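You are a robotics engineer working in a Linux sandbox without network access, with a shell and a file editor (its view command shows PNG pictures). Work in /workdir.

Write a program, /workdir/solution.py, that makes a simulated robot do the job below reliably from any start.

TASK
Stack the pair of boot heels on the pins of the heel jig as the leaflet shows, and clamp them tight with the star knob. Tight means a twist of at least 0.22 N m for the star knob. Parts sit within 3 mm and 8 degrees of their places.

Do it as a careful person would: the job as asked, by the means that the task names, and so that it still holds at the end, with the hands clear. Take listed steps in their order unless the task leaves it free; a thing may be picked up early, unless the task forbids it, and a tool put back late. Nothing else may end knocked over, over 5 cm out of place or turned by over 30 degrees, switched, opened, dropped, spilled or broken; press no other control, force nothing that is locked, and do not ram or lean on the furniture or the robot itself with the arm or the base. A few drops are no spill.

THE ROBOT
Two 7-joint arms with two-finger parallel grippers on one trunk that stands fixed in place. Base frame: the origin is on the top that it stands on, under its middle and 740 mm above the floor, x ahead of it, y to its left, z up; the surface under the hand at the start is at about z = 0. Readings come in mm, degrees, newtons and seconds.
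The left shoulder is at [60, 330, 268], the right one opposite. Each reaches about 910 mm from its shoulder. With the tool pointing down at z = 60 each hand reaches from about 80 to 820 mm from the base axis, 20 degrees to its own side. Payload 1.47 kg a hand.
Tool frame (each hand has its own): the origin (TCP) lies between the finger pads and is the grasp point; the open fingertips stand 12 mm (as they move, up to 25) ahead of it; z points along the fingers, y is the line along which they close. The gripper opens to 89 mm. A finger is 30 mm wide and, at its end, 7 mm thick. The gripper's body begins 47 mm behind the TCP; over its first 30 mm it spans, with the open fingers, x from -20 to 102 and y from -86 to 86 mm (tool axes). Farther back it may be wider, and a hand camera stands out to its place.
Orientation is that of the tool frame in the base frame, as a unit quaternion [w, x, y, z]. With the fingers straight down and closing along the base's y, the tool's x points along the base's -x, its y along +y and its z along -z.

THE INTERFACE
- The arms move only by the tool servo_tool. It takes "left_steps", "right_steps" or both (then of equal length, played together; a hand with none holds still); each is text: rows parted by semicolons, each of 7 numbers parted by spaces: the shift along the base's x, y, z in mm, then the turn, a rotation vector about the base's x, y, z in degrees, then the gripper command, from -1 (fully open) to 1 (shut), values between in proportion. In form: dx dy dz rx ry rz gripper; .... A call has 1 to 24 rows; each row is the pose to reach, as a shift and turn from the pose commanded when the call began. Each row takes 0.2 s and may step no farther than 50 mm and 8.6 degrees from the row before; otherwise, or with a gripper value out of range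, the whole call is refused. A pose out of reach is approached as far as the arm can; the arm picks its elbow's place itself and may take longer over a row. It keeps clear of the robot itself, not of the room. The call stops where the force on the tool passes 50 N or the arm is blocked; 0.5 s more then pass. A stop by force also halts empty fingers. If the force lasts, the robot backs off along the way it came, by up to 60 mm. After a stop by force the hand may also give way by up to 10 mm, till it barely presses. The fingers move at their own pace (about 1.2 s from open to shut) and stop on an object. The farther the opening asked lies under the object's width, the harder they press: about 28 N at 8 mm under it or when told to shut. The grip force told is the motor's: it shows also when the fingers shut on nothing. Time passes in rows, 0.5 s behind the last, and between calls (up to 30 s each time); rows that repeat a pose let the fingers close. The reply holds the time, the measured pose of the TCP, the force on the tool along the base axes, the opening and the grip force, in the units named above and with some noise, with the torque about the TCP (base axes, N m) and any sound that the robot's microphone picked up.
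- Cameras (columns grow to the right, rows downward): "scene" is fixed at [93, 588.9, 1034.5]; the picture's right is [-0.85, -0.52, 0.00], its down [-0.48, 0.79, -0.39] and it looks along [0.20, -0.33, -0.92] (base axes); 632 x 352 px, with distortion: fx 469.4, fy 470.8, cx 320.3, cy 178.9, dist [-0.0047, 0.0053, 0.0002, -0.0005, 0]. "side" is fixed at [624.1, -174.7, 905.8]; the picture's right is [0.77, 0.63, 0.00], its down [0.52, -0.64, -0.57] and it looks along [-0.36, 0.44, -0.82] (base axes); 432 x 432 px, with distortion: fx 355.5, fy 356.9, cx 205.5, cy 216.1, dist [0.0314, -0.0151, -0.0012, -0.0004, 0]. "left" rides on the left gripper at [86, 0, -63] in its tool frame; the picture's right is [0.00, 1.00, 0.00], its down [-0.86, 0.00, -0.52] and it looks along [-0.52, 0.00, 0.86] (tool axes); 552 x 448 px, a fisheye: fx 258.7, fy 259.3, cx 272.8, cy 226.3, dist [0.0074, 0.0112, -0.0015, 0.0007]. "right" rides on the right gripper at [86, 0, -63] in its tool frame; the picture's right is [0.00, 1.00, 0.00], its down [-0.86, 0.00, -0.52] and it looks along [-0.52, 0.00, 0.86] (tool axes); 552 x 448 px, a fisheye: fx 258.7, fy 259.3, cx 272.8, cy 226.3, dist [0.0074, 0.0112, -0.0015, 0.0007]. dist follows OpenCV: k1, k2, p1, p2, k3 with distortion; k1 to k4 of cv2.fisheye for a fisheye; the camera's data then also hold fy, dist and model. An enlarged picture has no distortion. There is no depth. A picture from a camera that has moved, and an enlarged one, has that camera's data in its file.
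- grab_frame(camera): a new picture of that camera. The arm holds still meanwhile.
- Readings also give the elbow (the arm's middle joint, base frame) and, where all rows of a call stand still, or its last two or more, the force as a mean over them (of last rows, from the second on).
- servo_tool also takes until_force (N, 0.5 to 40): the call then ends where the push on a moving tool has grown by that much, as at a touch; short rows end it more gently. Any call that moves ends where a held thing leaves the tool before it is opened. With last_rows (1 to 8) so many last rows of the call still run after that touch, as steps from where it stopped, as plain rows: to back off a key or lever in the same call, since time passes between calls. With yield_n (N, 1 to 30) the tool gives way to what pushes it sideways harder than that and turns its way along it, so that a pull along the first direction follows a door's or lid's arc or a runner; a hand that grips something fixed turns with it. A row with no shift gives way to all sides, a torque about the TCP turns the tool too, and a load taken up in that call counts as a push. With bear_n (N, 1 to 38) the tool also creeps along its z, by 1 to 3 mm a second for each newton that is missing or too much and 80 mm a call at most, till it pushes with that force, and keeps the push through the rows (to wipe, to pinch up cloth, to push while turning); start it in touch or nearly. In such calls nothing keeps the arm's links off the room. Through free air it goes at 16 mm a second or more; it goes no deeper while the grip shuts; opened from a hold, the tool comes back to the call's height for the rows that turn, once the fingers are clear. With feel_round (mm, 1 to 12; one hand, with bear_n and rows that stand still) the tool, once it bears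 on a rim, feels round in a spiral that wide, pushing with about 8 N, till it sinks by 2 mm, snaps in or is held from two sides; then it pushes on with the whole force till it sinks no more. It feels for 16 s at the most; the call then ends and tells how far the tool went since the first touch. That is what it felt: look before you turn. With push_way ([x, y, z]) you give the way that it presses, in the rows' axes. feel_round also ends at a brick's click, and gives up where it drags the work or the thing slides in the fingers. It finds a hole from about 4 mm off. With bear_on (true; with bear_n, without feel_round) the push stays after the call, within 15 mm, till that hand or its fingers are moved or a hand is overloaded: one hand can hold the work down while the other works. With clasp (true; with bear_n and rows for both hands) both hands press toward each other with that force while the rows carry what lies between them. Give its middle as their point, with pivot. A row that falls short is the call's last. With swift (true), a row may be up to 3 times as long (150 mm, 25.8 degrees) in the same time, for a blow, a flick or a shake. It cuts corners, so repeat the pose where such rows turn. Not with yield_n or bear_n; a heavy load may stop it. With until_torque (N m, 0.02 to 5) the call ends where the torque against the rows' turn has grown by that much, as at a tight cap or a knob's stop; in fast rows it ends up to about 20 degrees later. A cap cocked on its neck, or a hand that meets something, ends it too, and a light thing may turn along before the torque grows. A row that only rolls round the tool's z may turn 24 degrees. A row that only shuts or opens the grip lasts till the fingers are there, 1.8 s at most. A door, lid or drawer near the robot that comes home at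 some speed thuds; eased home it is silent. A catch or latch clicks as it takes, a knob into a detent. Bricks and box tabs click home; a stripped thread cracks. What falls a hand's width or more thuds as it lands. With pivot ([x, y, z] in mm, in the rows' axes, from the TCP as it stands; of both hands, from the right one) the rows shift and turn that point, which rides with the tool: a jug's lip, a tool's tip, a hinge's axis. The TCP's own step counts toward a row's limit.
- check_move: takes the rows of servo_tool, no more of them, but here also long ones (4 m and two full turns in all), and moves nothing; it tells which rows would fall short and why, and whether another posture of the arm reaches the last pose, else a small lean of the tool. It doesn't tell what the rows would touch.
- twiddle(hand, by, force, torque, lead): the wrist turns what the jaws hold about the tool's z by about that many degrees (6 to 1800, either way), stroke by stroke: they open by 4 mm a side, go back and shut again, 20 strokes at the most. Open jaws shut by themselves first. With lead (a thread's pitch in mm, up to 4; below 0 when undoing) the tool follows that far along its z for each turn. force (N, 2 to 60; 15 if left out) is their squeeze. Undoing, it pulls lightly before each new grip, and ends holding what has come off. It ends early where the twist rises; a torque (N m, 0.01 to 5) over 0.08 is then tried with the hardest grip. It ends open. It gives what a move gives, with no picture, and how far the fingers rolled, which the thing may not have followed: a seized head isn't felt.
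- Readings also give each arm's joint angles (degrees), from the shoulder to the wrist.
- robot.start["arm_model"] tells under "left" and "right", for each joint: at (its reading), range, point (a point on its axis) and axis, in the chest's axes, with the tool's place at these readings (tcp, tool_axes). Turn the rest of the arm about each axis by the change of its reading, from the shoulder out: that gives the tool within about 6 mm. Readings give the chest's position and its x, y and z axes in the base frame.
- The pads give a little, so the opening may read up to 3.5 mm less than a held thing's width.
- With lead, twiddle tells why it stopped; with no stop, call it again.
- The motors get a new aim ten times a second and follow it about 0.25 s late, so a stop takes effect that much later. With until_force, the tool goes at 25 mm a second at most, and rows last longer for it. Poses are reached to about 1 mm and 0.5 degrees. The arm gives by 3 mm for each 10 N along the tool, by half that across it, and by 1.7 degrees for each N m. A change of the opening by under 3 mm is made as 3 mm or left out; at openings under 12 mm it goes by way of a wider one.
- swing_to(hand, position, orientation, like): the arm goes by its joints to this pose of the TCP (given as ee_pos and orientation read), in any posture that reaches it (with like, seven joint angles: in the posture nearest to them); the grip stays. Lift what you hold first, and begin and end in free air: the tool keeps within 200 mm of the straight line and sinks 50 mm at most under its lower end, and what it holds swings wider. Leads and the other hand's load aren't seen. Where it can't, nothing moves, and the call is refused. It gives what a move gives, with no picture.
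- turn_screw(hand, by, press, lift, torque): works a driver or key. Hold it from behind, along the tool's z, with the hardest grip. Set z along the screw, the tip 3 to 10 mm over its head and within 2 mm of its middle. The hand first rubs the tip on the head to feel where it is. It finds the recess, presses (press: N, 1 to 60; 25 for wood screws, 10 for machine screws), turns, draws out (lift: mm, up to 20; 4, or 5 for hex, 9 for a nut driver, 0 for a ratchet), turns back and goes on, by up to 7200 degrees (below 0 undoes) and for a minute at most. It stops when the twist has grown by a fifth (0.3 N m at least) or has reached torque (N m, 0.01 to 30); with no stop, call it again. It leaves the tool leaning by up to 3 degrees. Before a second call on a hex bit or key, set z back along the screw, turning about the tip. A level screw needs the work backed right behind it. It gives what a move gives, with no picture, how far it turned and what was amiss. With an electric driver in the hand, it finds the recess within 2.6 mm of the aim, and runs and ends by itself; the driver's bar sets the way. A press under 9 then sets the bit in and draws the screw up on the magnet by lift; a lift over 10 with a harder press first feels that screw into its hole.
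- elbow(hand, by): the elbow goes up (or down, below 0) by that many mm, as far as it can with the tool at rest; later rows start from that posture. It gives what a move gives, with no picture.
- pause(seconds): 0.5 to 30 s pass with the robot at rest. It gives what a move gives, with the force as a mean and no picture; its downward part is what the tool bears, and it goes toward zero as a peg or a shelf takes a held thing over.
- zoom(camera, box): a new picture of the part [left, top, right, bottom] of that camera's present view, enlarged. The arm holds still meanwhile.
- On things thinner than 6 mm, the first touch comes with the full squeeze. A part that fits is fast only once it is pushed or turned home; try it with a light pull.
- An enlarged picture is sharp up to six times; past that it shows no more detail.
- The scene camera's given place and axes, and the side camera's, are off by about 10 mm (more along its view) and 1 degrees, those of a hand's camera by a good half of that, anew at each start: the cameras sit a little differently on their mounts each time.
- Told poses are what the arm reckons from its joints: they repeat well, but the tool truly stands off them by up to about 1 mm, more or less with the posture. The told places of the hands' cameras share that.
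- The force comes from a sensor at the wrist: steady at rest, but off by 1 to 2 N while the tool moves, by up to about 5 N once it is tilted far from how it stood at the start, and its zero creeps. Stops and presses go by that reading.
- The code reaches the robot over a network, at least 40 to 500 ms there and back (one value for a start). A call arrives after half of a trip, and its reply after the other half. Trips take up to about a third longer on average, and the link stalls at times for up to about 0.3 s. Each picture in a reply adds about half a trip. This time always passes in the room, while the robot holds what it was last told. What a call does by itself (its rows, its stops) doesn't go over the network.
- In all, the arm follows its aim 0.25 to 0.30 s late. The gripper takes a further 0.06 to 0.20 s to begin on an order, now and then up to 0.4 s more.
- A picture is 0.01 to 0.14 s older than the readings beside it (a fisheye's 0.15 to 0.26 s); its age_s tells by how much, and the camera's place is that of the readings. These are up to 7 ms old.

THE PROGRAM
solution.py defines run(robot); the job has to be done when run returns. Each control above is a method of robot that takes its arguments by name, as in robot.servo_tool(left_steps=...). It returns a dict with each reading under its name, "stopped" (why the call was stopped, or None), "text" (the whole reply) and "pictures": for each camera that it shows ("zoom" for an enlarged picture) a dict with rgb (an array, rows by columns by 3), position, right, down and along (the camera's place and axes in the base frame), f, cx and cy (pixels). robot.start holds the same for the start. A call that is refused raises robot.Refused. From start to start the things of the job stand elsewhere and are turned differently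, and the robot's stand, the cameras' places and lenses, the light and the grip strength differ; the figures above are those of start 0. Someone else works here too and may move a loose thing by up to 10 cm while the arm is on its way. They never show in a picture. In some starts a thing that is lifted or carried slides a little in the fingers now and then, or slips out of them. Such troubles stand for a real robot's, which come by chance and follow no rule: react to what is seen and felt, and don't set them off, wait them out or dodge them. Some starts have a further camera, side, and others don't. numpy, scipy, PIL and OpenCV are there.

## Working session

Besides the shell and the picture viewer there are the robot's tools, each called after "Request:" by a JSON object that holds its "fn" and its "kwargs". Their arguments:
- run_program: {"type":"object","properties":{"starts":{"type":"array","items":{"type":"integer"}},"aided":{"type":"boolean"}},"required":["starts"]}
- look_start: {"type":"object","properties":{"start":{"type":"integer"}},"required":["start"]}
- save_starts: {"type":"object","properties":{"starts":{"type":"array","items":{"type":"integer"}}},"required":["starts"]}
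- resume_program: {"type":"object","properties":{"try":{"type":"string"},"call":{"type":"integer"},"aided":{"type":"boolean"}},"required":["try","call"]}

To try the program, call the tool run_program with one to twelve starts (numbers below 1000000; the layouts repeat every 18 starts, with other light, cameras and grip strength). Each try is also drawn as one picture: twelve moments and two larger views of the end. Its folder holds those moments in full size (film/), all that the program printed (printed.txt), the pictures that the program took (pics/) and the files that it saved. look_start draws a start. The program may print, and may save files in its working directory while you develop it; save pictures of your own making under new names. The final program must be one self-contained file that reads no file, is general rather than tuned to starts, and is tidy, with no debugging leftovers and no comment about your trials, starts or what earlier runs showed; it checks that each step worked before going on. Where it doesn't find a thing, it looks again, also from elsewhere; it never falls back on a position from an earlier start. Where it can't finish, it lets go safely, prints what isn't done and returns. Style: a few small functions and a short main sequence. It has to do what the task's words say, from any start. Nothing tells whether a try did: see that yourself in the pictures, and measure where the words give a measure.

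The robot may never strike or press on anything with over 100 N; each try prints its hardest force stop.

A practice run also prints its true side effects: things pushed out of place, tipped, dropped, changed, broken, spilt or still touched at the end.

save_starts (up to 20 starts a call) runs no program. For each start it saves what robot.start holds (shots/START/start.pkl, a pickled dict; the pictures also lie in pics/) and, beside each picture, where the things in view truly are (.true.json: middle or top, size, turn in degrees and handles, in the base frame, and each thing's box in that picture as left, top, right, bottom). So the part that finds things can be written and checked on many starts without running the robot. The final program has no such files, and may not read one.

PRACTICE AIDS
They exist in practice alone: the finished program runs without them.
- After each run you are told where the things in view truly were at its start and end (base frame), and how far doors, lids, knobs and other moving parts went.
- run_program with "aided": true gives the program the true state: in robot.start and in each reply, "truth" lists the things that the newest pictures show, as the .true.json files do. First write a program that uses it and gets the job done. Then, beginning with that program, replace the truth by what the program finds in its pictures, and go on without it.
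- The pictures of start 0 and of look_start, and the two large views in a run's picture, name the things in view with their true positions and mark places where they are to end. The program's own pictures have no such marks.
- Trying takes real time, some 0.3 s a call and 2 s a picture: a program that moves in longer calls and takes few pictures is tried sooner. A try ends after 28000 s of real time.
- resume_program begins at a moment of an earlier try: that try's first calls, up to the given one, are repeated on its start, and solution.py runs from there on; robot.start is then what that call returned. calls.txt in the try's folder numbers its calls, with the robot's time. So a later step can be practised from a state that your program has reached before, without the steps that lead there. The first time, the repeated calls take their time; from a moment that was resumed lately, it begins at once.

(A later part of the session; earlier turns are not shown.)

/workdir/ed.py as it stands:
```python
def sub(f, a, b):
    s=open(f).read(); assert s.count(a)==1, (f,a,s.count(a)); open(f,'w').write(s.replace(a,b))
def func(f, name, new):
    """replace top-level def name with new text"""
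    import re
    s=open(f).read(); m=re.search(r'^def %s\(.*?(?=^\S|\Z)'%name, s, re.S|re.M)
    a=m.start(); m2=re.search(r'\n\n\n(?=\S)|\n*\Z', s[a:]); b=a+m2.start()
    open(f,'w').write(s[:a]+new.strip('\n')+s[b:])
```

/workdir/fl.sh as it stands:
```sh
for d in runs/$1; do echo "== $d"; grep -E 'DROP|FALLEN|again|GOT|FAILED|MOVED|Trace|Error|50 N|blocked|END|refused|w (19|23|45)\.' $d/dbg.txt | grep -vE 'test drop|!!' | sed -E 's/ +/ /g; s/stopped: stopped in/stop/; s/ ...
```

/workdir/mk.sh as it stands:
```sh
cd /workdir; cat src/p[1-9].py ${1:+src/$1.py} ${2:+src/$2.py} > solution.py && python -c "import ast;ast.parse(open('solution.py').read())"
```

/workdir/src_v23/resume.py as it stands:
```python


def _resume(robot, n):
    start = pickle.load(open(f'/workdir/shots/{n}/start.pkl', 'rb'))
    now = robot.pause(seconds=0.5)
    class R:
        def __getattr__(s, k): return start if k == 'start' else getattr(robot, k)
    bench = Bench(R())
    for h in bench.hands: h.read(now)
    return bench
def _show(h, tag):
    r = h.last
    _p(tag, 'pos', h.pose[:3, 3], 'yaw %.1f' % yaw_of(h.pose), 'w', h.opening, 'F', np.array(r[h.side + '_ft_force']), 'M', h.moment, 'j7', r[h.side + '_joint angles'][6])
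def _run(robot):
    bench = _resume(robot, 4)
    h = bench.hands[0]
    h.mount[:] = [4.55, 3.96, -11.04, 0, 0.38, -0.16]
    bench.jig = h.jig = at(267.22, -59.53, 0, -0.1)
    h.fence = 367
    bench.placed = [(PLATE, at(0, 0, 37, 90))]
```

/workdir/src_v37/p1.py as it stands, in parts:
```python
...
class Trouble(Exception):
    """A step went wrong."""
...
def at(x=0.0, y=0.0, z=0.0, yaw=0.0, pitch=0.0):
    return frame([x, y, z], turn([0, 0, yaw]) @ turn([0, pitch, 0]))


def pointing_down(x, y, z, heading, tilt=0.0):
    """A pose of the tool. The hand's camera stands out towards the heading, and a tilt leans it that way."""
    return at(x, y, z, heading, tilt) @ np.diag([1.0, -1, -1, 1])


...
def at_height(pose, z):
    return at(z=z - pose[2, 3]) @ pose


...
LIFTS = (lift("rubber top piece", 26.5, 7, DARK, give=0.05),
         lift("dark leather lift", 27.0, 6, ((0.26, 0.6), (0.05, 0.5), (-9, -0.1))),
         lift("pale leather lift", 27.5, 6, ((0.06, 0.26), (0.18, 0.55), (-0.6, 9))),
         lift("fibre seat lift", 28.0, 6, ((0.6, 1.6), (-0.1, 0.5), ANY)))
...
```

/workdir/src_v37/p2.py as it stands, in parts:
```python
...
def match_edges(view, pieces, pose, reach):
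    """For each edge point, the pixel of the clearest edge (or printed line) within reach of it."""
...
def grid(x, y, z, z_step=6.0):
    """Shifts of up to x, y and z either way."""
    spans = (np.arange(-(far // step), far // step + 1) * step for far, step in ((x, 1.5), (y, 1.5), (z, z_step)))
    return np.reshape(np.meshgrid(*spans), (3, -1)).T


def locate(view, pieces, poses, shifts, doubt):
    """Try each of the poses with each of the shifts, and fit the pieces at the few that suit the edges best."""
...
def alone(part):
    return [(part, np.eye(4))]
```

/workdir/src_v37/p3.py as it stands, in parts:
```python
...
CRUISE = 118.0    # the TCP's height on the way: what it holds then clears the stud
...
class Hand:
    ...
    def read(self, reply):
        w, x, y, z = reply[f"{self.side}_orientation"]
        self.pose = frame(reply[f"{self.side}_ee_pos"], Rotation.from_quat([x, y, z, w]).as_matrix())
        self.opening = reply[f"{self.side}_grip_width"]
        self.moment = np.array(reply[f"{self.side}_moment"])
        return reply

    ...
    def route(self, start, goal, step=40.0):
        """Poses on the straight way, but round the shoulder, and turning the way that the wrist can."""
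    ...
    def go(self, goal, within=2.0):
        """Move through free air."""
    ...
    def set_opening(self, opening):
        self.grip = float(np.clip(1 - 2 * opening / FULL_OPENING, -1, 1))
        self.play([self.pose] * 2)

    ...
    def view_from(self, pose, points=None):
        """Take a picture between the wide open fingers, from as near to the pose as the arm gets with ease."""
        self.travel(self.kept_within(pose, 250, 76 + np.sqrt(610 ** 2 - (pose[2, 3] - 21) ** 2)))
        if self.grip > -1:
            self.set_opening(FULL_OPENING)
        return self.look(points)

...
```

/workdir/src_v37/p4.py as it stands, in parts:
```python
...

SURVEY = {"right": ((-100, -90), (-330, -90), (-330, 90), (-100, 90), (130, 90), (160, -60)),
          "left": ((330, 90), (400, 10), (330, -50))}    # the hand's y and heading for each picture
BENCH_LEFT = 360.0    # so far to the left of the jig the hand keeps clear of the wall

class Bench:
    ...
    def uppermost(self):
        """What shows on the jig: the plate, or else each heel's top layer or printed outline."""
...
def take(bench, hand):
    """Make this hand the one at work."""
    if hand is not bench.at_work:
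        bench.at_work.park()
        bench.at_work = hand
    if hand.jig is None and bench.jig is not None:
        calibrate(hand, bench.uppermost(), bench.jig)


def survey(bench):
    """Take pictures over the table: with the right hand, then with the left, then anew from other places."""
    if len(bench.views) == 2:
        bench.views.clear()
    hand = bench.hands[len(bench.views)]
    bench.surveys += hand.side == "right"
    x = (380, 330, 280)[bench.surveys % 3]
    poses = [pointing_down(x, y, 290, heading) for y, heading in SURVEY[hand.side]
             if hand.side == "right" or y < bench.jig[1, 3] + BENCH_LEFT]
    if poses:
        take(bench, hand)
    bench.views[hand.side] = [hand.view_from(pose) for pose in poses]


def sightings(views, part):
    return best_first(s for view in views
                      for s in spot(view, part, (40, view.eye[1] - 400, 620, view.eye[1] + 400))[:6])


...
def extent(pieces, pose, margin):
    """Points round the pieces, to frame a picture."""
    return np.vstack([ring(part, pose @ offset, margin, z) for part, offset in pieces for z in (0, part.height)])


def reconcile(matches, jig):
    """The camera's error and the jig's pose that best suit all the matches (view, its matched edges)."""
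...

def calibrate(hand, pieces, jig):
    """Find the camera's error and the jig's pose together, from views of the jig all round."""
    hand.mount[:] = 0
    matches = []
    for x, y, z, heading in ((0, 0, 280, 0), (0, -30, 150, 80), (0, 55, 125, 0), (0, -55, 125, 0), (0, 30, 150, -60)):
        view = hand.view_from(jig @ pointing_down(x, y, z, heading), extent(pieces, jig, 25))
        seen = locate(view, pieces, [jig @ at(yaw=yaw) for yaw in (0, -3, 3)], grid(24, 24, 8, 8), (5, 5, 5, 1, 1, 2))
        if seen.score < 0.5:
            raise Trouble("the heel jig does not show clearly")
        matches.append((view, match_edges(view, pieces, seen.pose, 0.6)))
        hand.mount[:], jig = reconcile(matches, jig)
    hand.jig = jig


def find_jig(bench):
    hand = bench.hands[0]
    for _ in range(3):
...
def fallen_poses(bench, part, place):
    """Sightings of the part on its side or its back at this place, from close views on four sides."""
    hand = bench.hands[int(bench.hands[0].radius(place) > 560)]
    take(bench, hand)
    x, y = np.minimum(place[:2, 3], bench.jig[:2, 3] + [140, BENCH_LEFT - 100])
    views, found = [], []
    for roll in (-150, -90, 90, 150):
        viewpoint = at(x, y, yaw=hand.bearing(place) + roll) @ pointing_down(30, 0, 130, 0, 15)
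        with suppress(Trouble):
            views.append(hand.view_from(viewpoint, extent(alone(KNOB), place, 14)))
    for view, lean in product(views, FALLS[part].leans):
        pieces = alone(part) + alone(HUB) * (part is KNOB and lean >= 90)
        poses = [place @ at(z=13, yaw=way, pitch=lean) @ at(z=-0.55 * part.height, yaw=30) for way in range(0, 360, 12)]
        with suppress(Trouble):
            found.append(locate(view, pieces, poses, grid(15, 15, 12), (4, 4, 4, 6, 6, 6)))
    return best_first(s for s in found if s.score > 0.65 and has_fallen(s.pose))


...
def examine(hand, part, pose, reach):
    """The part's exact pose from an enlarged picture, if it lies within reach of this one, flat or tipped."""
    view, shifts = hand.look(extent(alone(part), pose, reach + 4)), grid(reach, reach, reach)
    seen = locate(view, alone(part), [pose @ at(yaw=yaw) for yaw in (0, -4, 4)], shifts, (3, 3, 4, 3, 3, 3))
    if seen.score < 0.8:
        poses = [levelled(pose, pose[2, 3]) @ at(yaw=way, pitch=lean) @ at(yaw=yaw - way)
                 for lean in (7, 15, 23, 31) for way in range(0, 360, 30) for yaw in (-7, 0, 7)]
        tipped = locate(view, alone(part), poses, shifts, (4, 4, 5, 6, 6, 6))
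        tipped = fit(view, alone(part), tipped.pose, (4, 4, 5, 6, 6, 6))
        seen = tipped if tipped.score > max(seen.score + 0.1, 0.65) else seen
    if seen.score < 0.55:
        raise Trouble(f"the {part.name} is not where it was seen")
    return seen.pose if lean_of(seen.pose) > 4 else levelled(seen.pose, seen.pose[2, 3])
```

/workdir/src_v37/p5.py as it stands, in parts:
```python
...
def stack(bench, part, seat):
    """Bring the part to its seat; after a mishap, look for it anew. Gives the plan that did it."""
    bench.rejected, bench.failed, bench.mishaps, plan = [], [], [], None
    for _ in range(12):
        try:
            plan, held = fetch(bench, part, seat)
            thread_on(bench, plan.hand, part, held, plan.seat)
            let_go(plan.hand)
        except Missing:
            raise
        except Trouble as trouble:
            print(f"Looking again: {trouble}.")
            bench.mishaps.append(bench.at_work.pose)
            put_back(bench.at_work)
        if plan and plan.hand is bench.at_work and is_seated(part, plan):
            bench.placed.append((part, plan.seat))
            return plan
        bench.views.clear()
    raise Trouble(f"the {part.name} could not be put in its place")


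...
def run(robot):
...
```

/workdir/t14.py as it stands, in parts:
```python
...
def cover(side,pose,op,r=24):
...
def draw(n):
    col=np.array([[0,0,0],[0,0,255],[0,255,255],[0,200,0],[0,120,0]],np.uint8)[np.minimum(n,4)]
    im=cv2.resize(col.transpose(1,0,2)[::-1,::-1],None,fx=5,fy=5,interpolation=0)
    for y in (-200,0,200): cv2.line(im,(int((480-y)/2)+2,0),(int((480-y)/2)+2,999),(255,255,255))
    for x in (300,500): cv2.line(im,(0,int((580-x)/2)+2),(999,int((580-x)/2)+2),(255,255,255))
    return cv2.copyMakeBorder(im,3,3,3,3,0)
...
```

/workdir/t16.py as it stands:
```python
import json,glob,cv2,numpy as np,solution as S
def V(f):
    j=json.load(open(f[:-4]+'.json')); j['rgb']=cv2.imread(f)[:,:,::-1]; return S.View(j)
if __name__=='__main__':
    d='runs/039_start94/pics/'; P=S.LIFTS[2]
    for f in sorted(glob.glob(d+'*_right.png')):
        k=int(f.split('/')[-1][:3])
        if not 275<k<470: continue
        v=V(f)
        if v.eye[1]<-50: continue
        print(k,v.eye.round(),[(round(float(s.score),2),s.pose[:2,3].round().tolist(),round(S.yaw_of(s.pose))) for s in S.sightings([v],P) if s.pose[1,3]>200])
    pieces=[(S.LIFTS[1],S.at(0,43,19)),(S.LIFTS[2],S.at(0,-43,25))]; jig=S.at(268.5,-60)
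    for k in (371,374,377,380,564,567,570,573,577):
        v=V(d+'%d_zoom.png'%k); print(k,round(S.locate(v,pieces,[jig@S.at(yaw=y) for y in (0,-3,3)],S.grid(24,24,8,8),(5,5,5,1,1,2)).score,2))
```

View /workdir/v/m.png

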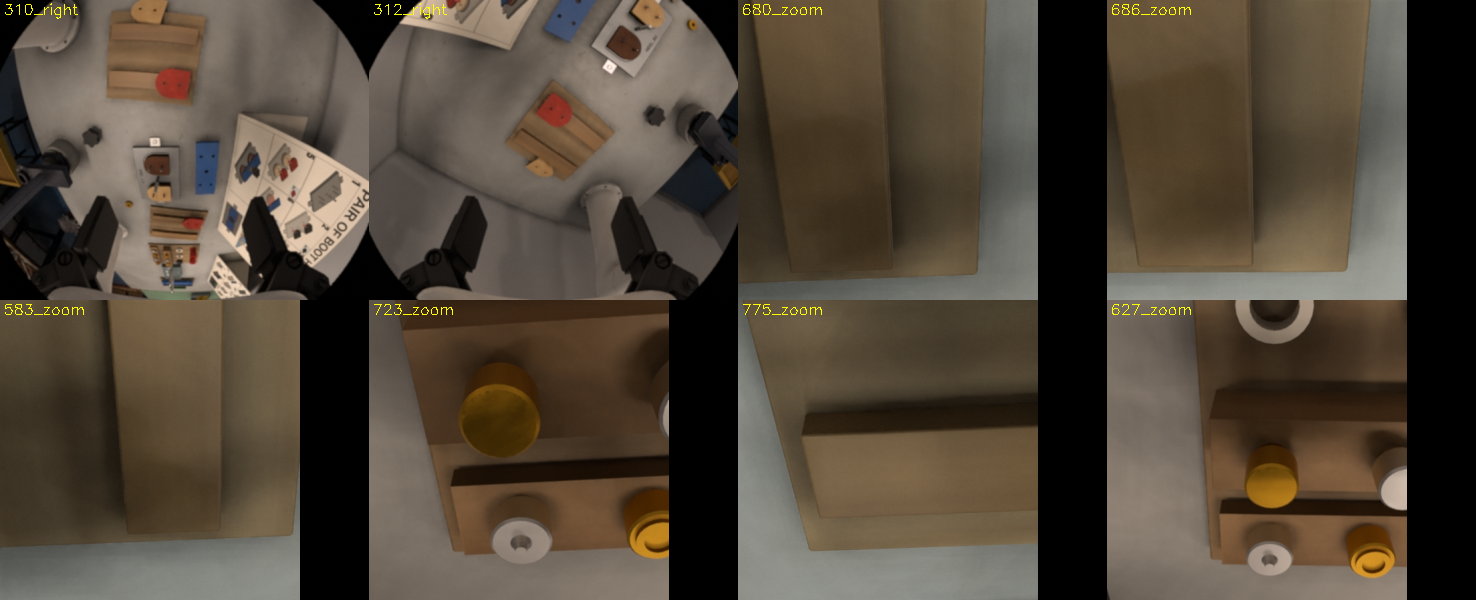

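```bash
cd /workdir && python - <<'E'
import glob,re,collections,numpy as np
sc=collections.defaultdict(list)
for f in sorted(glob.glob('runs/0[23]*/dbg.txt')):
    if int(f[5:8])<24: continue
    name=None
    L=open(f).read().split('\n')
    for i,l in enumerate(L):
        m=re.search(r'FIND (\w+ \w+)',l)
        if m: name=m.group(1)
        m=re.search(r'exam (\d\.\d+)',l)
        if m: sc[name].append((float(m.group(1)),f[5:-8],l.split()[0],l.split()[-1]))
for k,v in sc.items():
    v.sort(); print(k,len(v),v[:7])
E
python - <<'E'
import sys; sys.path.insert(0,'/workdir')
import os; os.chdir('/workdir')
from t16 import *
class H: pass
d='runs/039_start94/pics/'
for k in (680,686,583,775,414,418,318,470):
    v=V(d+'%d_zoom.png'%k); h=H(); h.look=lambda p: v
    c=v.told; t=(27-c[2,3])/c[2,2]; p=c[:3,3]+t*c[:3,2]
    best=[]
    for yaw in (173,-7,169):
        pose=S.at(p[0],p[1],21,yaw); sh=S.grid(12,12,12)
        s=S.locate(v,S.alone(S.LIFTS[2]),[pose@S.at(yaw=y) for y in (0,-4,4)],sh,(3,3,4,3,3,3)); best.append(round(s.score,2))
    print(k,p.round(),best)
E
```

```text
rubber top 178 [(0.87, '027_start32', '35', '0'), (0.87, '027_start32', '63', '0'), (0.87, '037_start7', '84', '0'), (0.88, '027_start33', '64', '0'), (0.89, '025_start25', '116', '0'), (0.89, '027_start30', '66', '0'), (0.89, '029_start37', '89', '0')]
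dark leather 267 [(0.66, '024_start22', '173', '3'), (0.67, '024_start18', '364', '0'), (0.68, '024_start18', '229', '0'), (0.7, '024_start20', '138', '0'), (0.71, '024_start18', '494', '0'), (0.71, '024_start23', '306', '0'), (0.73, '024_start18', '276', '0')]
pale leather 234 [(0.67, '024_start21', '453', '4'), (0.69, '024_start21', '458', '0'), (0.74, '024_start21', '547', '0'), (0.75, '024_start21', '594', '0'), (0.76, '024_start19', '972', '0'), (0.76, '024_start21', '407', '0'), (0.78, '024_start19', '310', '0')]
fibre seat 152 [(0.86, '027_start31', '239', '0'), (0.86, '029_start36', '234', '0'), (0.86, '029_start43', '238', '0'), (0.86, '029_start44', '218', '0'), (0.86, '029_start44', '248', '0'), (0.86, '030_start51', '209', '0'), (0.86, '037_start3', '234', '0')]
press plate 227 [(0.66, '037_start59', '373', '12'), (0.74, '036_start59', '361', '14'), (0.79, '036_start59', '443', '25'), (0.79, '036_start59', '551', '26'), (0.79, '036_start59', '656', '26'), (0.8, '036_start12', '342', '15'), (0.8, '037_start10', '405', '14')]
brass spacer 154 [(0.71, '035_start3', '458', '0'), (0.78, '027_start30', '449', '0'), (0.84, '035_start3', '454', '0'), (0.84, '037_start3', '494', '0'), (0.9, '037_start3', '490', '0'), (0.94, '027_start30', '445', '0'), (0.94, '035_start3', '431', '0')]
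star knob 172 [(0.77, '034_start5', '298', '13'), (0.78, '036_start3', '761', '13'), (0.79, '037_start10', '560', '0'), (0.8, '036_start3', '770', '14'), (0.81, '035_start16', '136', '0'), (0.82, '037_start10', '597', '0'), (0.83, '036_start3', '919', '15')]
680 [ 215. -330.   27.] [np.float64(0.44), np.float64(0.49), np.float64(0.46)]
686 [ 199. -330.   27.] [np.float64(0.24), np.float64(0.78), np.float64(0.23)]
583 [ 217. -308.   27.] [np.float64(0.34), np.float64(0.32), np.float64(0.34)]
775 [ 235. -377.   27.] [np.float64(0.45), np.float64(0.44), np.float64(0.45)]
414 [186. 175.  27.] [np.float64(0.38), np.float64(0.44), np.float64(0.39)]
418 [227. 170.  27.] [np.float64(0.49), np.float64(0.48), np.float64(0.51)]
318 [ 371. -329.   27.] [np.float64(0.27), np.float64(0.39), np.float64(0.27)]
470 [218. 166.  27.] [np.float64(0.5), np.float64(0.48), np.float64(0.51)]
```

```bash
cd /workdir && python - <<'E'
from ed import *
sub('src/p4.py','BENCH_LEFT = 360.0 ','BENCH_LEFT = 330.0 ')
sub('src/p4.py','[140, BENCH_LEFT - 100]','[140, BENCH_LEFT - 70]')
func('src/p4.py','survey','''def survey(bench):
    """Take pictures over the table: with the right hand, then with the left, then anew from other places."""
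    if len(bench.views) == 2:
        bench.views.clear()
    hand = bench.hands[len(bench.views)]
    take(bench, hand)
    bench.surveys += hand.side == "right"
    x, limit = (380, 330, 280)[bench.surveys % 3], np.inf if bench.jig is None else bench.jig[1, 3] + BENCH_LEFT
    bench.views[hand.side] = [hand.view_from(pointing_down(x, min(y, limit), 290, heading))
                              for y, heading in SURVEY[hand.side]]
''')
func('src/p4.py','calibrate','''def calibrate(hand, pieces, jig):
    """Find the camera's error and the jig's pose together, from views of the jig all round."""
    hand.mount[:] = 0
    matches, unclear = [], 0
    for x, y, z, heading in ((0, 0, 280, 0), (0, -30, 150, 80), (0, 55, 125, 0), (0, -55, 125, 0), (0, 30, 150, -60)):
        view = hand.view_from(jig @ pointing_down(x, y, z, heading), extent(pieces, jig, 25))
        seen = locate(view, pieces, [jig @ at(yaw=yaw) for yaw in (0, -3, 3)], grid(24, 24, 8, 8), (5, 5, 5, 1, 1, 2))
        if seen.score > 0.5:
            matches.append((view, match_edges(view, pieces, seen.pose, 0.6)))
            hand.mount[:], jig = reconcile(matches, jig)
        elif unclear or len(matches) < 2:
            raise Trouble("the heel jig does not show clearly")
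        else:
            unclear += 1
    hand.jig = jig
''')
sub('src/p4.py','if seen.score < 0.55:','if seen.score < 0.62:')
sub('src/p5.py','for _ in range(12):','for _ in range(16):')
E
cat src/resume.py; sed -n '224,236p' runs/039_start94/calls.txt; cat resume.txt | head -5
```

```text
def _resume(robot):
    import re
    run, count = open('/workdir/resume.txt').read().split()[:2]
    start = pickle.load(open('/workdir/shots/0/start.pkl', 'rb'))
    pics = {side: robot.grab_frame(camera=side)['pictures'][side] for side in ('left', 'right')}
    start.update(robot.pause(seconds=0.5)); start['pictures'] = pics
    class R:
        def __getattr__(s, k): return start if k == 'start' else getattr(robot, k)
    bench = Bench(R())
    for line in open(f'/workdir/runs/{run}/dbg.txt'):
        if ' cal ' in line:
            v = [float(x) for x in re.findall(r'-?\d+\.?\d*', line)[2:]]
            h = bench.hands['left' in line]
            h.mount[:], h.jig = v[:6], at(v[6], v[7], 0, v[8])
    bench.jig, bench.at_work = bench.hands[0].jig, min(bench.hands, key=lambda h: h.pose[2, 3])
    for h in bench.hands: h.fence = bench.jig[0, 3] + 100
    steps, z = [], JIG_TOP
    for part in LIFTS:
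        steps += [(part, at(0, y, z)) for y in HEEL_Y.values()]
        z += part.height
    steps += [(PLATE, at(z=z, yaw=90)), (SPACER, at(z=z + PLATE.height)), (KNOB, at(z=STUD_TOP - LEAD_IN))]
    bench.placed = steps[:int(count)]
    return bench, steps[int(count):]
_look0 = look_in_hand
def look_in_hand(hand, part, held):
    r = _look0(hand, part, held); _p('    F', hand.last[hand.side + '_ft_force'], hand.moment); return r
def _run(robot):
    bench, steps = _resume(robot)
    more = int(open('/workdir/resume.txt').read().split()[2])
    for part, seat in steps[:more]:
        plan = stack(bench, part, seat)
    if more >= len(steps): clamp(plan)
224 341.9 s servo_tool
225 343.0 s servo_tool
226 344.8 s servo_tool
227 346.6 s servo_tool
228 348.9 s pause
229 350.5 s servo_tool
230 353.3 s swing_to
231 354.7 s pause
232 355.0 s zoom
233 356.6 s swing_to
234 357.9 s pause
235 358.1 s zoom
236 360.8 s swing_to
027_start28 8 1
```

```bash
cd /workdir && python - <<'E'
s=open('src/resume.py').read()
a=s.index("    for line in open(f'/workdir/runs"); b=s.index("    bench.jig, bench.at_work")
s=s[:a]+"    bench.hands[0].jig = at(*map(float, run.split(',')))\n"+s[b:]
s=s.replace("    return bench, steps[int","    calibrate(bench.hands[0], bench.uppermost(), bench.jig); bench.jig = bench.hands[0].jig\n    return bench, steps[int")
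open('src/resume2.py','w').write(s)
E
echo "268.5,-60 5 1" > resume.txt; sh mk.sh dbg resume2; awk 'length>120' src/p[1-5].py
```

```text
(no output)
```

Request:
{"fn": "resume_program", "kwargs": {"try": "039_start94", "call": 229}}

```text
start 94: the program ran to its end; ended at 1399 s after 583 calls; force stops 1, the hardest at 50 N; side effects: none; picture: runs/040_start94/film.png
truly, at the start (base frame, mm): rubber top piece middle [326.0, 260.0, 25.0], turned -101.0 degrees; rubber top piece middle [256.0, -321.0, 25.0], turned -96.0 degrees; dark leather lift middle [221.0, 182.0, 24.0], turned -95.0 degrees; dark leather lift middle [269.0, -230.0, 24.0], turned -99.0 degrees; pale leather lift middle [234.0, 273.0, 24.0], turned -98.0 degrees; pale leather lift middle [346.0, -335.0, 24.0], turned -99.0 degrees; fibre seat lift middle [312.0, 169.0, 24.0], turned -98.0 degrees; fibre seat lift middle [360.0, -244.0, 24.0], turned -102.0 degrees; press plate middle [387.0, -35.0, 18.0], turned -88.0 degrees; brass spacer middle [164.0, -178.0, 5.0], turned -57.0 degrees; star knob middle [117.0, 58.0, 14.0], turned 27.0 degrees; heel leaflet middle [549.0, -103.0, 133.0], turned -90.0 degrees; wooden block middle [387.0, -35.0, 7.0], turned -88.0 degrees; lift board middle [273.0, 221.0, 11.0], turned -98.0 degrees
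truly, at the end (base frame, mm): rubber top piece middle [269.0, -17.0, 16.0], turned -90.0 degrees; rubber top piece middle [269.0, -103.0, 16.0], turned -90.0 degrees; dark leather lift middle [269.0, -17.0, 22.0], turned -90.0 degrees; dark leather lift middle [269.0, -103.0, 22.0], turned -90.0 degrees; pale leather lift middle [269.0, -17.0, 28.0], turned -90.0 degrees; pale leather lift middle [268.0, -103.0, 28.0], turned -90.0 degrees; fibre seat lift middle [312.0, 166.0, 24.0], turned -98.0 degrees; fibre seat lift middle [360.0, -244.0, 24.0], turned -102.0 degrees; press plate middle [387.0, -35.0, 18.0], turned -88.0 degrees; brass spacer middle [164.0, -178.0, 5.0], turned -57.0 degrees; star knob middle [117.0, 58.0, 14.0], turned 27.0 degrees; wooden block middle [387.0, -35.0, 7.0], turned -88.0 degrees; lift board middle [273.0, 217.0, 11.0], turned -98.0 degrees; heel leaflet middle [549.0, -103.0, 133.0], turned -90.0 degrees; lift board middle [307.0, -282.0, 11.0], turned -99.0 degrees; hook punch middle [265.0, -452.0, 31.0], turned 90.0 degrees
Looking again: the pale leather lift is not where it was seen.
Looking again: the pale leather lift is not where it was seen.
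Looking again: the left arm stopped: stopped (left hand): the arm was blocked (forearm on something outside); the commanded pose is now the measured one.
Looking again: the fingers missed the pale leather lift.
Looking again: the pale leather lift is not where it was seen.
Looking again: the pale leather lift is not where it was seen.
Looking again: the left arm stopped: stopped (left hand): the arm was blocked (forearm on something outside); the commanded pose is now the measured one.
Looking again: the pale leather lift is not where it was seen.
Looking again: the left arm stopped: stopped (left hand): the arm was blocked (forearm on something outside); the commanded pose is now the measured one.
Looking again: the pale leather lift is not where it was seen.
Looking again: the left arm stopped: stopped (left hand): the arm was blocked (forearm on something outside); the commanded pose is now the measured one.
```

```bash
cd /workdir && d=runs/040_start94; grep -vE "!! (fetch|grasp)|seated False" $d/dbg.txt | sed -E 's/; the commanded.*//' | cut -c1-140 | head -90
```

```text
 18   374 cal right [ 1.84 -5.06  1.37 -0.12 -0.22  0.11] [269.42 -59.18] -0.2
 30   394 survey ['right']
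 46   424 cal left [ 0.06 -0.82 -7.24  0.03  0.63  0.02] [268.24 -60.2 ] -0.24
 52   434 survey ['right', 'left']
 65   460 survey ['right']
 65   460 FIND pale leather lift 0.63 [ 264.   -225.53   21.  ] 173
 70   470   plan left cost 66 w 54.0 head -7 tilt 0 seat 180
 72   472   !! examine the pale leather lift is not where it was seen
 97   516 survey ['right']
111   539 survey ['right', 'left']
125   566 survey ['right']
125   566 FIND pale leather lift 0.65 [ 250.   -315.17   21.  ] 169
130   579   plan left cost 108 w 54.0 head -11 tilt 0 seat 180
132   580   !! examine the pale leather lift is not where it was seen
146   608 survey ['right']
151   622     stopped: stopped (left hand): the arm was blocked (forearm on something outside)
151   622   !! survey the left arm stopped: stopped (left hand): the arm was blocked (forearm on something outside)
151   622   !! find the left arm stopped: stopped (left hand): the arm was blocked (forearm on something outside)
176   662 survey ['right']
189   685 survey ['right', 'left']
189   685 FIND pale leather lift 0.76 [276.   308.62  21.  ] -9
195   699   plan right cost 2 w 54.0 head -9 tilt 0 seat 0
197   700   exam 0.88 [271.61 311.35  12.45] [ -4.76   1.99  -8.55 -20.13  -3.58  -5.35] lean 20
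201   710   plan left cost 30 w 54.0 head -14 tilt 0 seat 0
203   711   exam 1.00 [269.78 311.23  10.97] [-1.87 -0.06 -1.45 -0.88  0.78  0.54] lean 21
205   717   feel left [ 0.02 -0.12  0.25] F [-0.2  0.3 -0.5]
207   719   exam 0.97 [269.92 311.13  11.02] [ 0.17 -0.08  0.02 -0.34  0.21  0.16] lean 21
212   726     stopped: stopped in row 6 (left hand): the force on the tool changed by as much as was asked
212   726   feel left [-0.07  2.46  6.07] F [ 0.  -0.3  1.2]
214   729     stopped: stopped in row 1 (left hand): the force on the tool passed its limit at 50 N (the readings are from after the stop)
231   758 survey ['right']
239   774 survey ['right', 'left']
252   800 survey ['right']
252   800 FIND pale leather lift 0.68 [ 350.   -329.97   21.  ] -5
256   809   plan right cost 7 w 54.0 head -5 tilt 0 seat 0
258   810   !! examine the pale leather lift is not where it was seen
284   855 survey ['right']
297   876 survey ['right', 'left']
311   904 survey ['right']
311   904 FIND pale leather lift 0.60 [218.   169.84  21.  ] 173
315   910   plan right cost 51 w 54.0 head -7 tilt 0 seat 180
317   911   !! examine the pale leather lift is not where it was seen
331   938 survey ['right']
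335   951     stopped: stopped (left hand): the arm was blocked (forearm on something outside)
335   951   !! survey the left arm stopped: stopped (left hand): the arm was blocked (forearm on something outside)
335   951   !! find the left arm stopped: stopped (left hand): the arm was blocked (forearm on something outside)
360   989 survey ['right']
373  1010 survey ['right', 'left']
387  1039 survey ['right']
387  1039 FIND pale leather lift 0.56 [ 265.98 -451.06   39.6 ] 91
390  1049   plan right cost 10 w 54.0 head 91 tilt 0 seat 0
392  1050   !! examine the pale leather lift is not where it was seen
406  1081 survey ['right']
410  1093     stopped: stopped (left hand): the arm was blocked (forearm on something outside)
410  1093   !! survey the left arm stopped: stopped (left hand): the arm was blocked (forearm on something outside)
410  1093   !! find the left arm stopped: stopped (left hand): the arm was blocked (forearm on something outside)
435  1134 survey ['right']
448  1155 survey ['right', 'left']
462  1183 survey ['right']
462  1183 FIND pale leather lift 0.52 [ 243.52 -334.66    0.01] 169
467  1194   plan left cost 116 w 54.0 head -11 tilt 0 seat 180
469  1196   !! examine the pale leather lift is not where it was seen
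483  1224 survey ['right']
488  1238     stopped: stopped (left hand): the arm was blocked (forearm on something outside)
488  1238   !! survey the left arm stopped: stopped (left hand): the arm was blocked (forearm on something outside)
488  1238   !! find the left arm stopped: stopped (left hand): the arm was blocked (forearm on something outside)
513  1276 survey ['right']
526  1297 survey ['right', 'left']
540  1324 survey ['right']
547  1339 survey ['right', 'left']
547  1339 FIND pale leather lift 0.76 [270.   311.04  21.  ] -18
551  1349   plan right cost 124 w 60.5 head 72 tilt 0 seat 90
553  1350   exam 1.00 [269.53 306.69  11.56] [  0.92  -4.27  -9.44 -23.92  -3.19   4.54] lean 24
557  1362   plan left cost 133 w 60.5 head -104 tilt 0 seat -90
559  1363   exam 0.97 [268.69 305.28  11.53] [-0.5  -1.44 -0.64  1.43  0.24 -0.03] lean 23
561  1369   feel left [-0.09  0.16 -0.03] F [0.4 0.1 0.5]
563  1371   exam 0.97 [268.62 304.95  11.6 ] [ 0.01 -0.33 -0.06 -0.07  0.03  0.01] lean 23
564  1373     stopped: stopped in row 6 (left hand): the force on the tool changed by as much as was asked
564  1373   feel left [1.61 1.64 4.83] F [-0.4  1.7  6.1]
567  1378   grasp w 61.6
571  1384   jig 0.72 [-0.17 -0.14  0.16  0.    0.    0.05]
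574  1387   inhand 0.99 [ 1.34  0.41  0.31  0.26 -0.06  0.6 ] w 61.6
574  1387     F [0.4, 0.1, 0.4] [0.   0.06 0.  ]
579  1394   feel left [0.35 0.04 0.75] F [-1.4 -1.7  3.8]
583  1399   seated True 0.79 [0.09 0.26 0.96 0.27 0.05 0.23]
583  1399 END max left elbow 374.2
```

```bash
cd /workdir && python - <<'E'
from ed import *
sub('src/p4.py','BENCH_LEFT = 330.0 ','BENCH_LEFT = 360.0 ')
sub('src/p4.py','[140, BENCH_LEFT - 70]','[140, BENCH_LEFT - 100]')
s=open('src_v37/p4.py').read(); a=s.index('def survey'); b=s.index('\n\n\ndef sightings')
func('src/p4.py','survey',s[a:b]+'\n')
E
sh mk.sh; diff final_v37.py solution.py; cat > t15.py <<'E'
from t14 import *
rows=[]
base=[(-100,-90),(-330,-90),(-330,90),(-100,90)]
for sv in ([(130,90),(160,-60)],[(130,90),(240,90),(160,-60)],[(130,90),(240,60),(160,-60)]):
    rows.append(np.hstack([draw(sum(cover('right',S.pointing_down(x,y,290,h),88.9,32).astype(int) for y,h in base+sv)) for x in (330,280,380)]))
cv2.imwrite('v/m.png',np.vstack(rows))
E
python t15.py
```

```text
668c668
<     matches = []
---
>     matches, unclear = [], 0
672c672,675
<         if seen.score < 0.5:
---
>         if seen.score > 0.5:
>             matches.append((view, match_edges(view, pieces, seen.pose, 0.6)))
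>             hand.mount[:], jig = reconcile(matches, jig)
>         elif unclear or len(matches) < 2:
674,675c677,678
<         matches.append((view, match_edges(view, pieces, seen.pose, 0.6)))
<         hand.mount[:], jig = reconcile(matches, jig)
---
>         else:
>             unclear += 1
749c752
<     if seen.score < 0.55:
---
>     if seen.score < 0.62:
995c998
<     for _ in range(12):
---
>     for _ in range(16):
```

View /workdir/v/m.png

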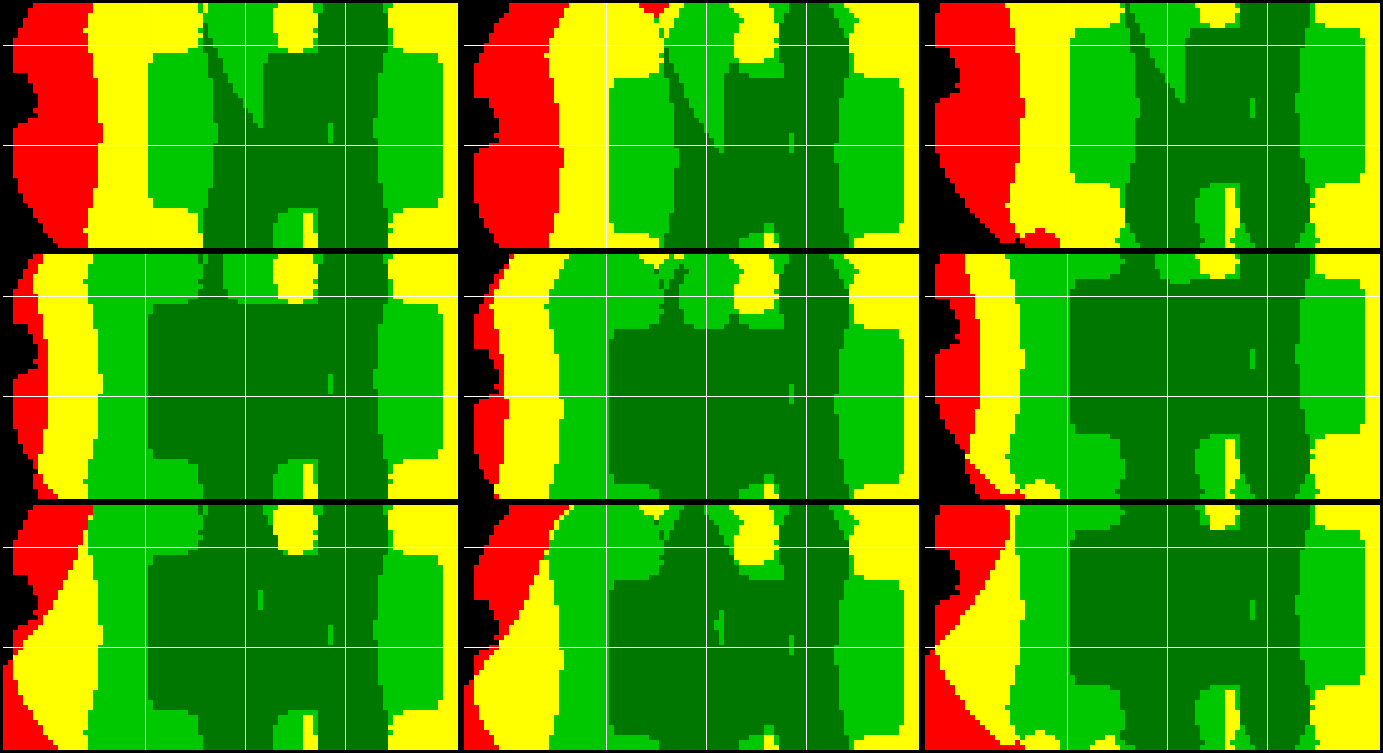

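```bash
cd /workdir && python - <<'E'
from ed import *
sub('src/p4.py','''(-100, 90), (130, 90), (160, -60)),
          "left": ((330, 90), (400, 10), (330, -50))}    # the hand's y and heading for each picture''','''(-100, 90), (130, 90), (250, 90, -25), (160, -60)),
          "left": ((330, 90), (400, 10), (330, -50))}    # the hand's y, heading and any tilt for each picture''')
sub('src/p4.py','pointing_down(x, y, 290, heading) for y, heading in SURVEY[hand.side]','pointing_down(x, y, 290, *turns) for y, *turns in SURVEY[hand.side]')
E
sh mk.sh dbg resume2; awk 'length>120' src/p[1-5].py; grep -n "SURVEY" -A1 src/p4.py
```

```text
5:SURVEY = {"right": ((-100, -90), (-330, -90), (-330, 90), (-100, 90), (130, 90), (250, 90, -25), (160, -60)),
6-          "left": ((330, 90), (400, 10), (330, -50))}    # the hand's y, heading and any tilt for each picture
--
51:    poses = [pointing_down(x, y, 290, *turns) for y, *turns in SURVEY[hand.side]
52-             if hand.side == "right" or y < bench.jig[1, 3] + BENCH_LEFT]
```

Request:
{"fn": "resume_program", "kwargs": {"try": "039_start94", "call": 229}}

```text
start 94: the program ran to its end; ended at 583 s after 148 calls; force stops 0; side effects: none; picture: runs/041_start94/film.png
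truly, at the start (base frame, mm): rubber top piece middle [326.0, 260.0, 25.0], turned -101.0 degrees; rubber top piece middle [256.0, -321.0, 25.0], turned -96.0 degrees; dark leather lift middle [221.0, 182.0, 24.0], turned -95.0 degrees; dark leather lift middle [269.0, -230.0, 24.0], turned -99.0 degrees; pale leather lift middle [234.0, 273.0, 24.0], turned -98.0 degrees; pale leather lift middle [346.0, -335.0, 24.0], turned -99.0 degrees; fibre seat lift middle [312.0, 169.0, 24.0], turned -98.0 degrees; fibre seat lift middle [360.0, -244.0, 24.0], turned -102.0 degrees; press plate middle [387.0, -35.0, 18.0], turned -88.0 degrees; brass spacer middle [164.0, -178.0, 5.0], turned -57.0 degrees; star knob middle [117.0, 58.0, 14.0], turned 27.0 degrees; heel leaflet middle [549.0, -103.0, 133.0], turned -90.0 degrees; wooden block middle [387.0, -35.0, 7.0], turned -88.0 degrees; lift board middle [273.0, 221.0, 11.0], turned -98.0 degrees
truly, at the end (base frame, mm): rubber top piece middle [269.0, -17.0, 16.0], turned -90.0 degrees; rubber top piece middle [269.0, -103.0, 16.0], turned -90.0 degrees; dark leather lift middle [269.0, -17.0, 22.0], turned -90.0 degrees; dark leather lift middle [269.0, -103.0, 22.0], turned -90.0 degrees; pale leather lift middle [269.0, -17.0, 28.0], turned -90.0 degrees; pale leather lift middle [268.0, -103.0, 28.0], turned -90.0 degrees; fibre seat lift middle [311.0, 166.0, 24.0], turned -99.0 degrees; fibre seat lift middle [360.0, -244.0, 24.0], turned -102.0 degrees; press plate middle [387.0, -35.0, 18.0], turned -88.0 degrees; brass spacer middle [164.0, -178.0, 5.0], turned -57.0 degrees; star knob middle [117.0, 58.0, 14.0], turned 27.0 degrees; lift board middle [273.0, 218.0, 11.0], turned -99.0 degrees;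 heel leaflet middle [549.0, -103.0, 133.0], turned -90.0 degrees; lift board middle [307.0, -282.0, 11.0], turned -99.0 degrees; hook punch middle [265.0, -452.0, 31.0], turned 90.0 degrees; eyelet die middle [211.0, -452.0, 22.0], turned 90.0 degrees
Looking again: the fingers missed the pale leather lift.
```

```bash
cd /workdir && d=runs/041_start94; grep -vE "!! (fetch|grasp)|seated False" $d/dbg.txt | sed -E 's/; the commanded.*//' | cut -c1-130 | head -60
```

```text
 18   374 cal right [ 2.31 -5.14  1.53 -0.17 -0.25 -0.02] [269.33 -59.47] -0.08
 32   397 survey ['right']
 32   397 survey ['right', 'left']
 46   421 survey ['right']
 46   421 FIND pale leather lift 0.70 [270.   312.64  21.  ] -14
 49   428   plan right cost 4 w 54.0 head -14 tilt 0 seat 0
 51   430   exam 0.86 [271.53 310.87  12.75] [  1.91  -1.35  -8.25 -19.51  -4.39  -0.89] lean 20
 67   457 cal left [ 0.21 -0.5  -6.95  0.1   0.62  0.04] [268.21 -60.42] -0.28
 70   462   plan left cost 30 w 54.0 head -14 tilt 0 seat 0
 72   463   exam 1.00 [269.52 310.97  11.17] [-2.1   0.11 -1.48 -1.28  0.65  0.54] lean 21
 74   469   feel left [ 0.38 -0.34 -0.62] F [-0.3  0.4  0.3]
 76   471   exam 0.98 [269.47 311.21  10.65] [-0.13  0.39 -0.4  -0.39  0.31  0.19] lean 21
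 81   478     stopped: stopped in row 6 (left hand): the force on the tool changed by as much as was asked
 81   478   feel left [0.09 2.38 6.43] F [-0.8 -0.1  1.4]
 83   481     stopped: stopped in row 1 (left hand): the held thing left the tool
113   529 survey ['right']
113   529 FIND pale leather lift 0.76 [278.   303.61  21.  ] -9
117   537   plan right cost 14 w 54.0 head -9 tilt 12 seat 0
119   538   exam 0.97 [271.53 314.92   8.57] [ -8.2   10.13 -12.43 -16.15  -0.1   -0.14] lean 16
123   547   plan left cost 134 w 60.5 head -99 tilt 0 seat -90
125   549   exam 0.96 [270.36 314.25   8.21] [-1.05 -0.72 -0.58  0.16  0.06 -0.23] lean 16
127   555   feel left [ 0.17 -0.28 -0.43] F [-0.2  0.4  0. ]
129   556   exam 0.94 [270.42 314.13   8.18] [ 0.07 -0.1  -0.06 -0.05  0.04 -0.01] lean 16
130   559     stopped: stopped in row 6 (left hand): the force on the tool changed by as much as was asked
130   559   feel left [0.31 0.78 3.21] F [-1.   0.6  1.8]
132   562   grasp w 61.6
136   568   jig 0.72 [-0.25  0.22 -0.22  0.    0.    0.01]
139   571   inhand 0.95 [-0.11 -0.35  0.07 -0.   -0.01 -0.39] w 61.6
139   571     F [-0.2, 0.3, 0.0] [-0.04 -0.01 -0.01]
144   578   feel left [0.24 0.17 0.46] F [-0.1  0.  -0.2]
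148   582   seated True 0.83 [0.1  0.6  0.69 0.2  0.06 0.27]
148   582 END max left elbow 325.1
```

```bash
cd /workdir && cat > src/drop2.py <<'E'


_RNG = np.random.default_rng()
_DROPPED = []
_thread = thread_on
def thread_on(bench, hand, part, held, seat):
    key = len(bench.placed)
    if part in LIFTS and key not in _DROPPED:
        _DROPPED.append(key)
        mode = _RNG.choice(['rise', 'rise', 'way'])
        if mode == 'rise':
            hand.go(at(z=_RNG.uniform(40, 80)) @ hand.pose)
        else:
            over = at_height(hand.jig @ seat @ np.linalg.inv(held), CRUISE)
            hand.go(at_height(hand.pose, CRUISE))
            way = hand.route(hand.pose, over, step=15)
            hand.go(way[_RNG.integers(len(way))])
        _p('DROP', part.name, mode, (hand.pose @ held)[:3, 3])
        hand.set_opening(hand.opening + 8)
        raise Trouble('drop')
    return _thread(bench, hand, part, held, seat)
def print(*a, _print=print, **k):
    if 'file' in k or not str(a[0]).startswith('Looking'): _print(*a, **k)
E
sh mk.sh dbg drop2
```

```text
(no output)
```

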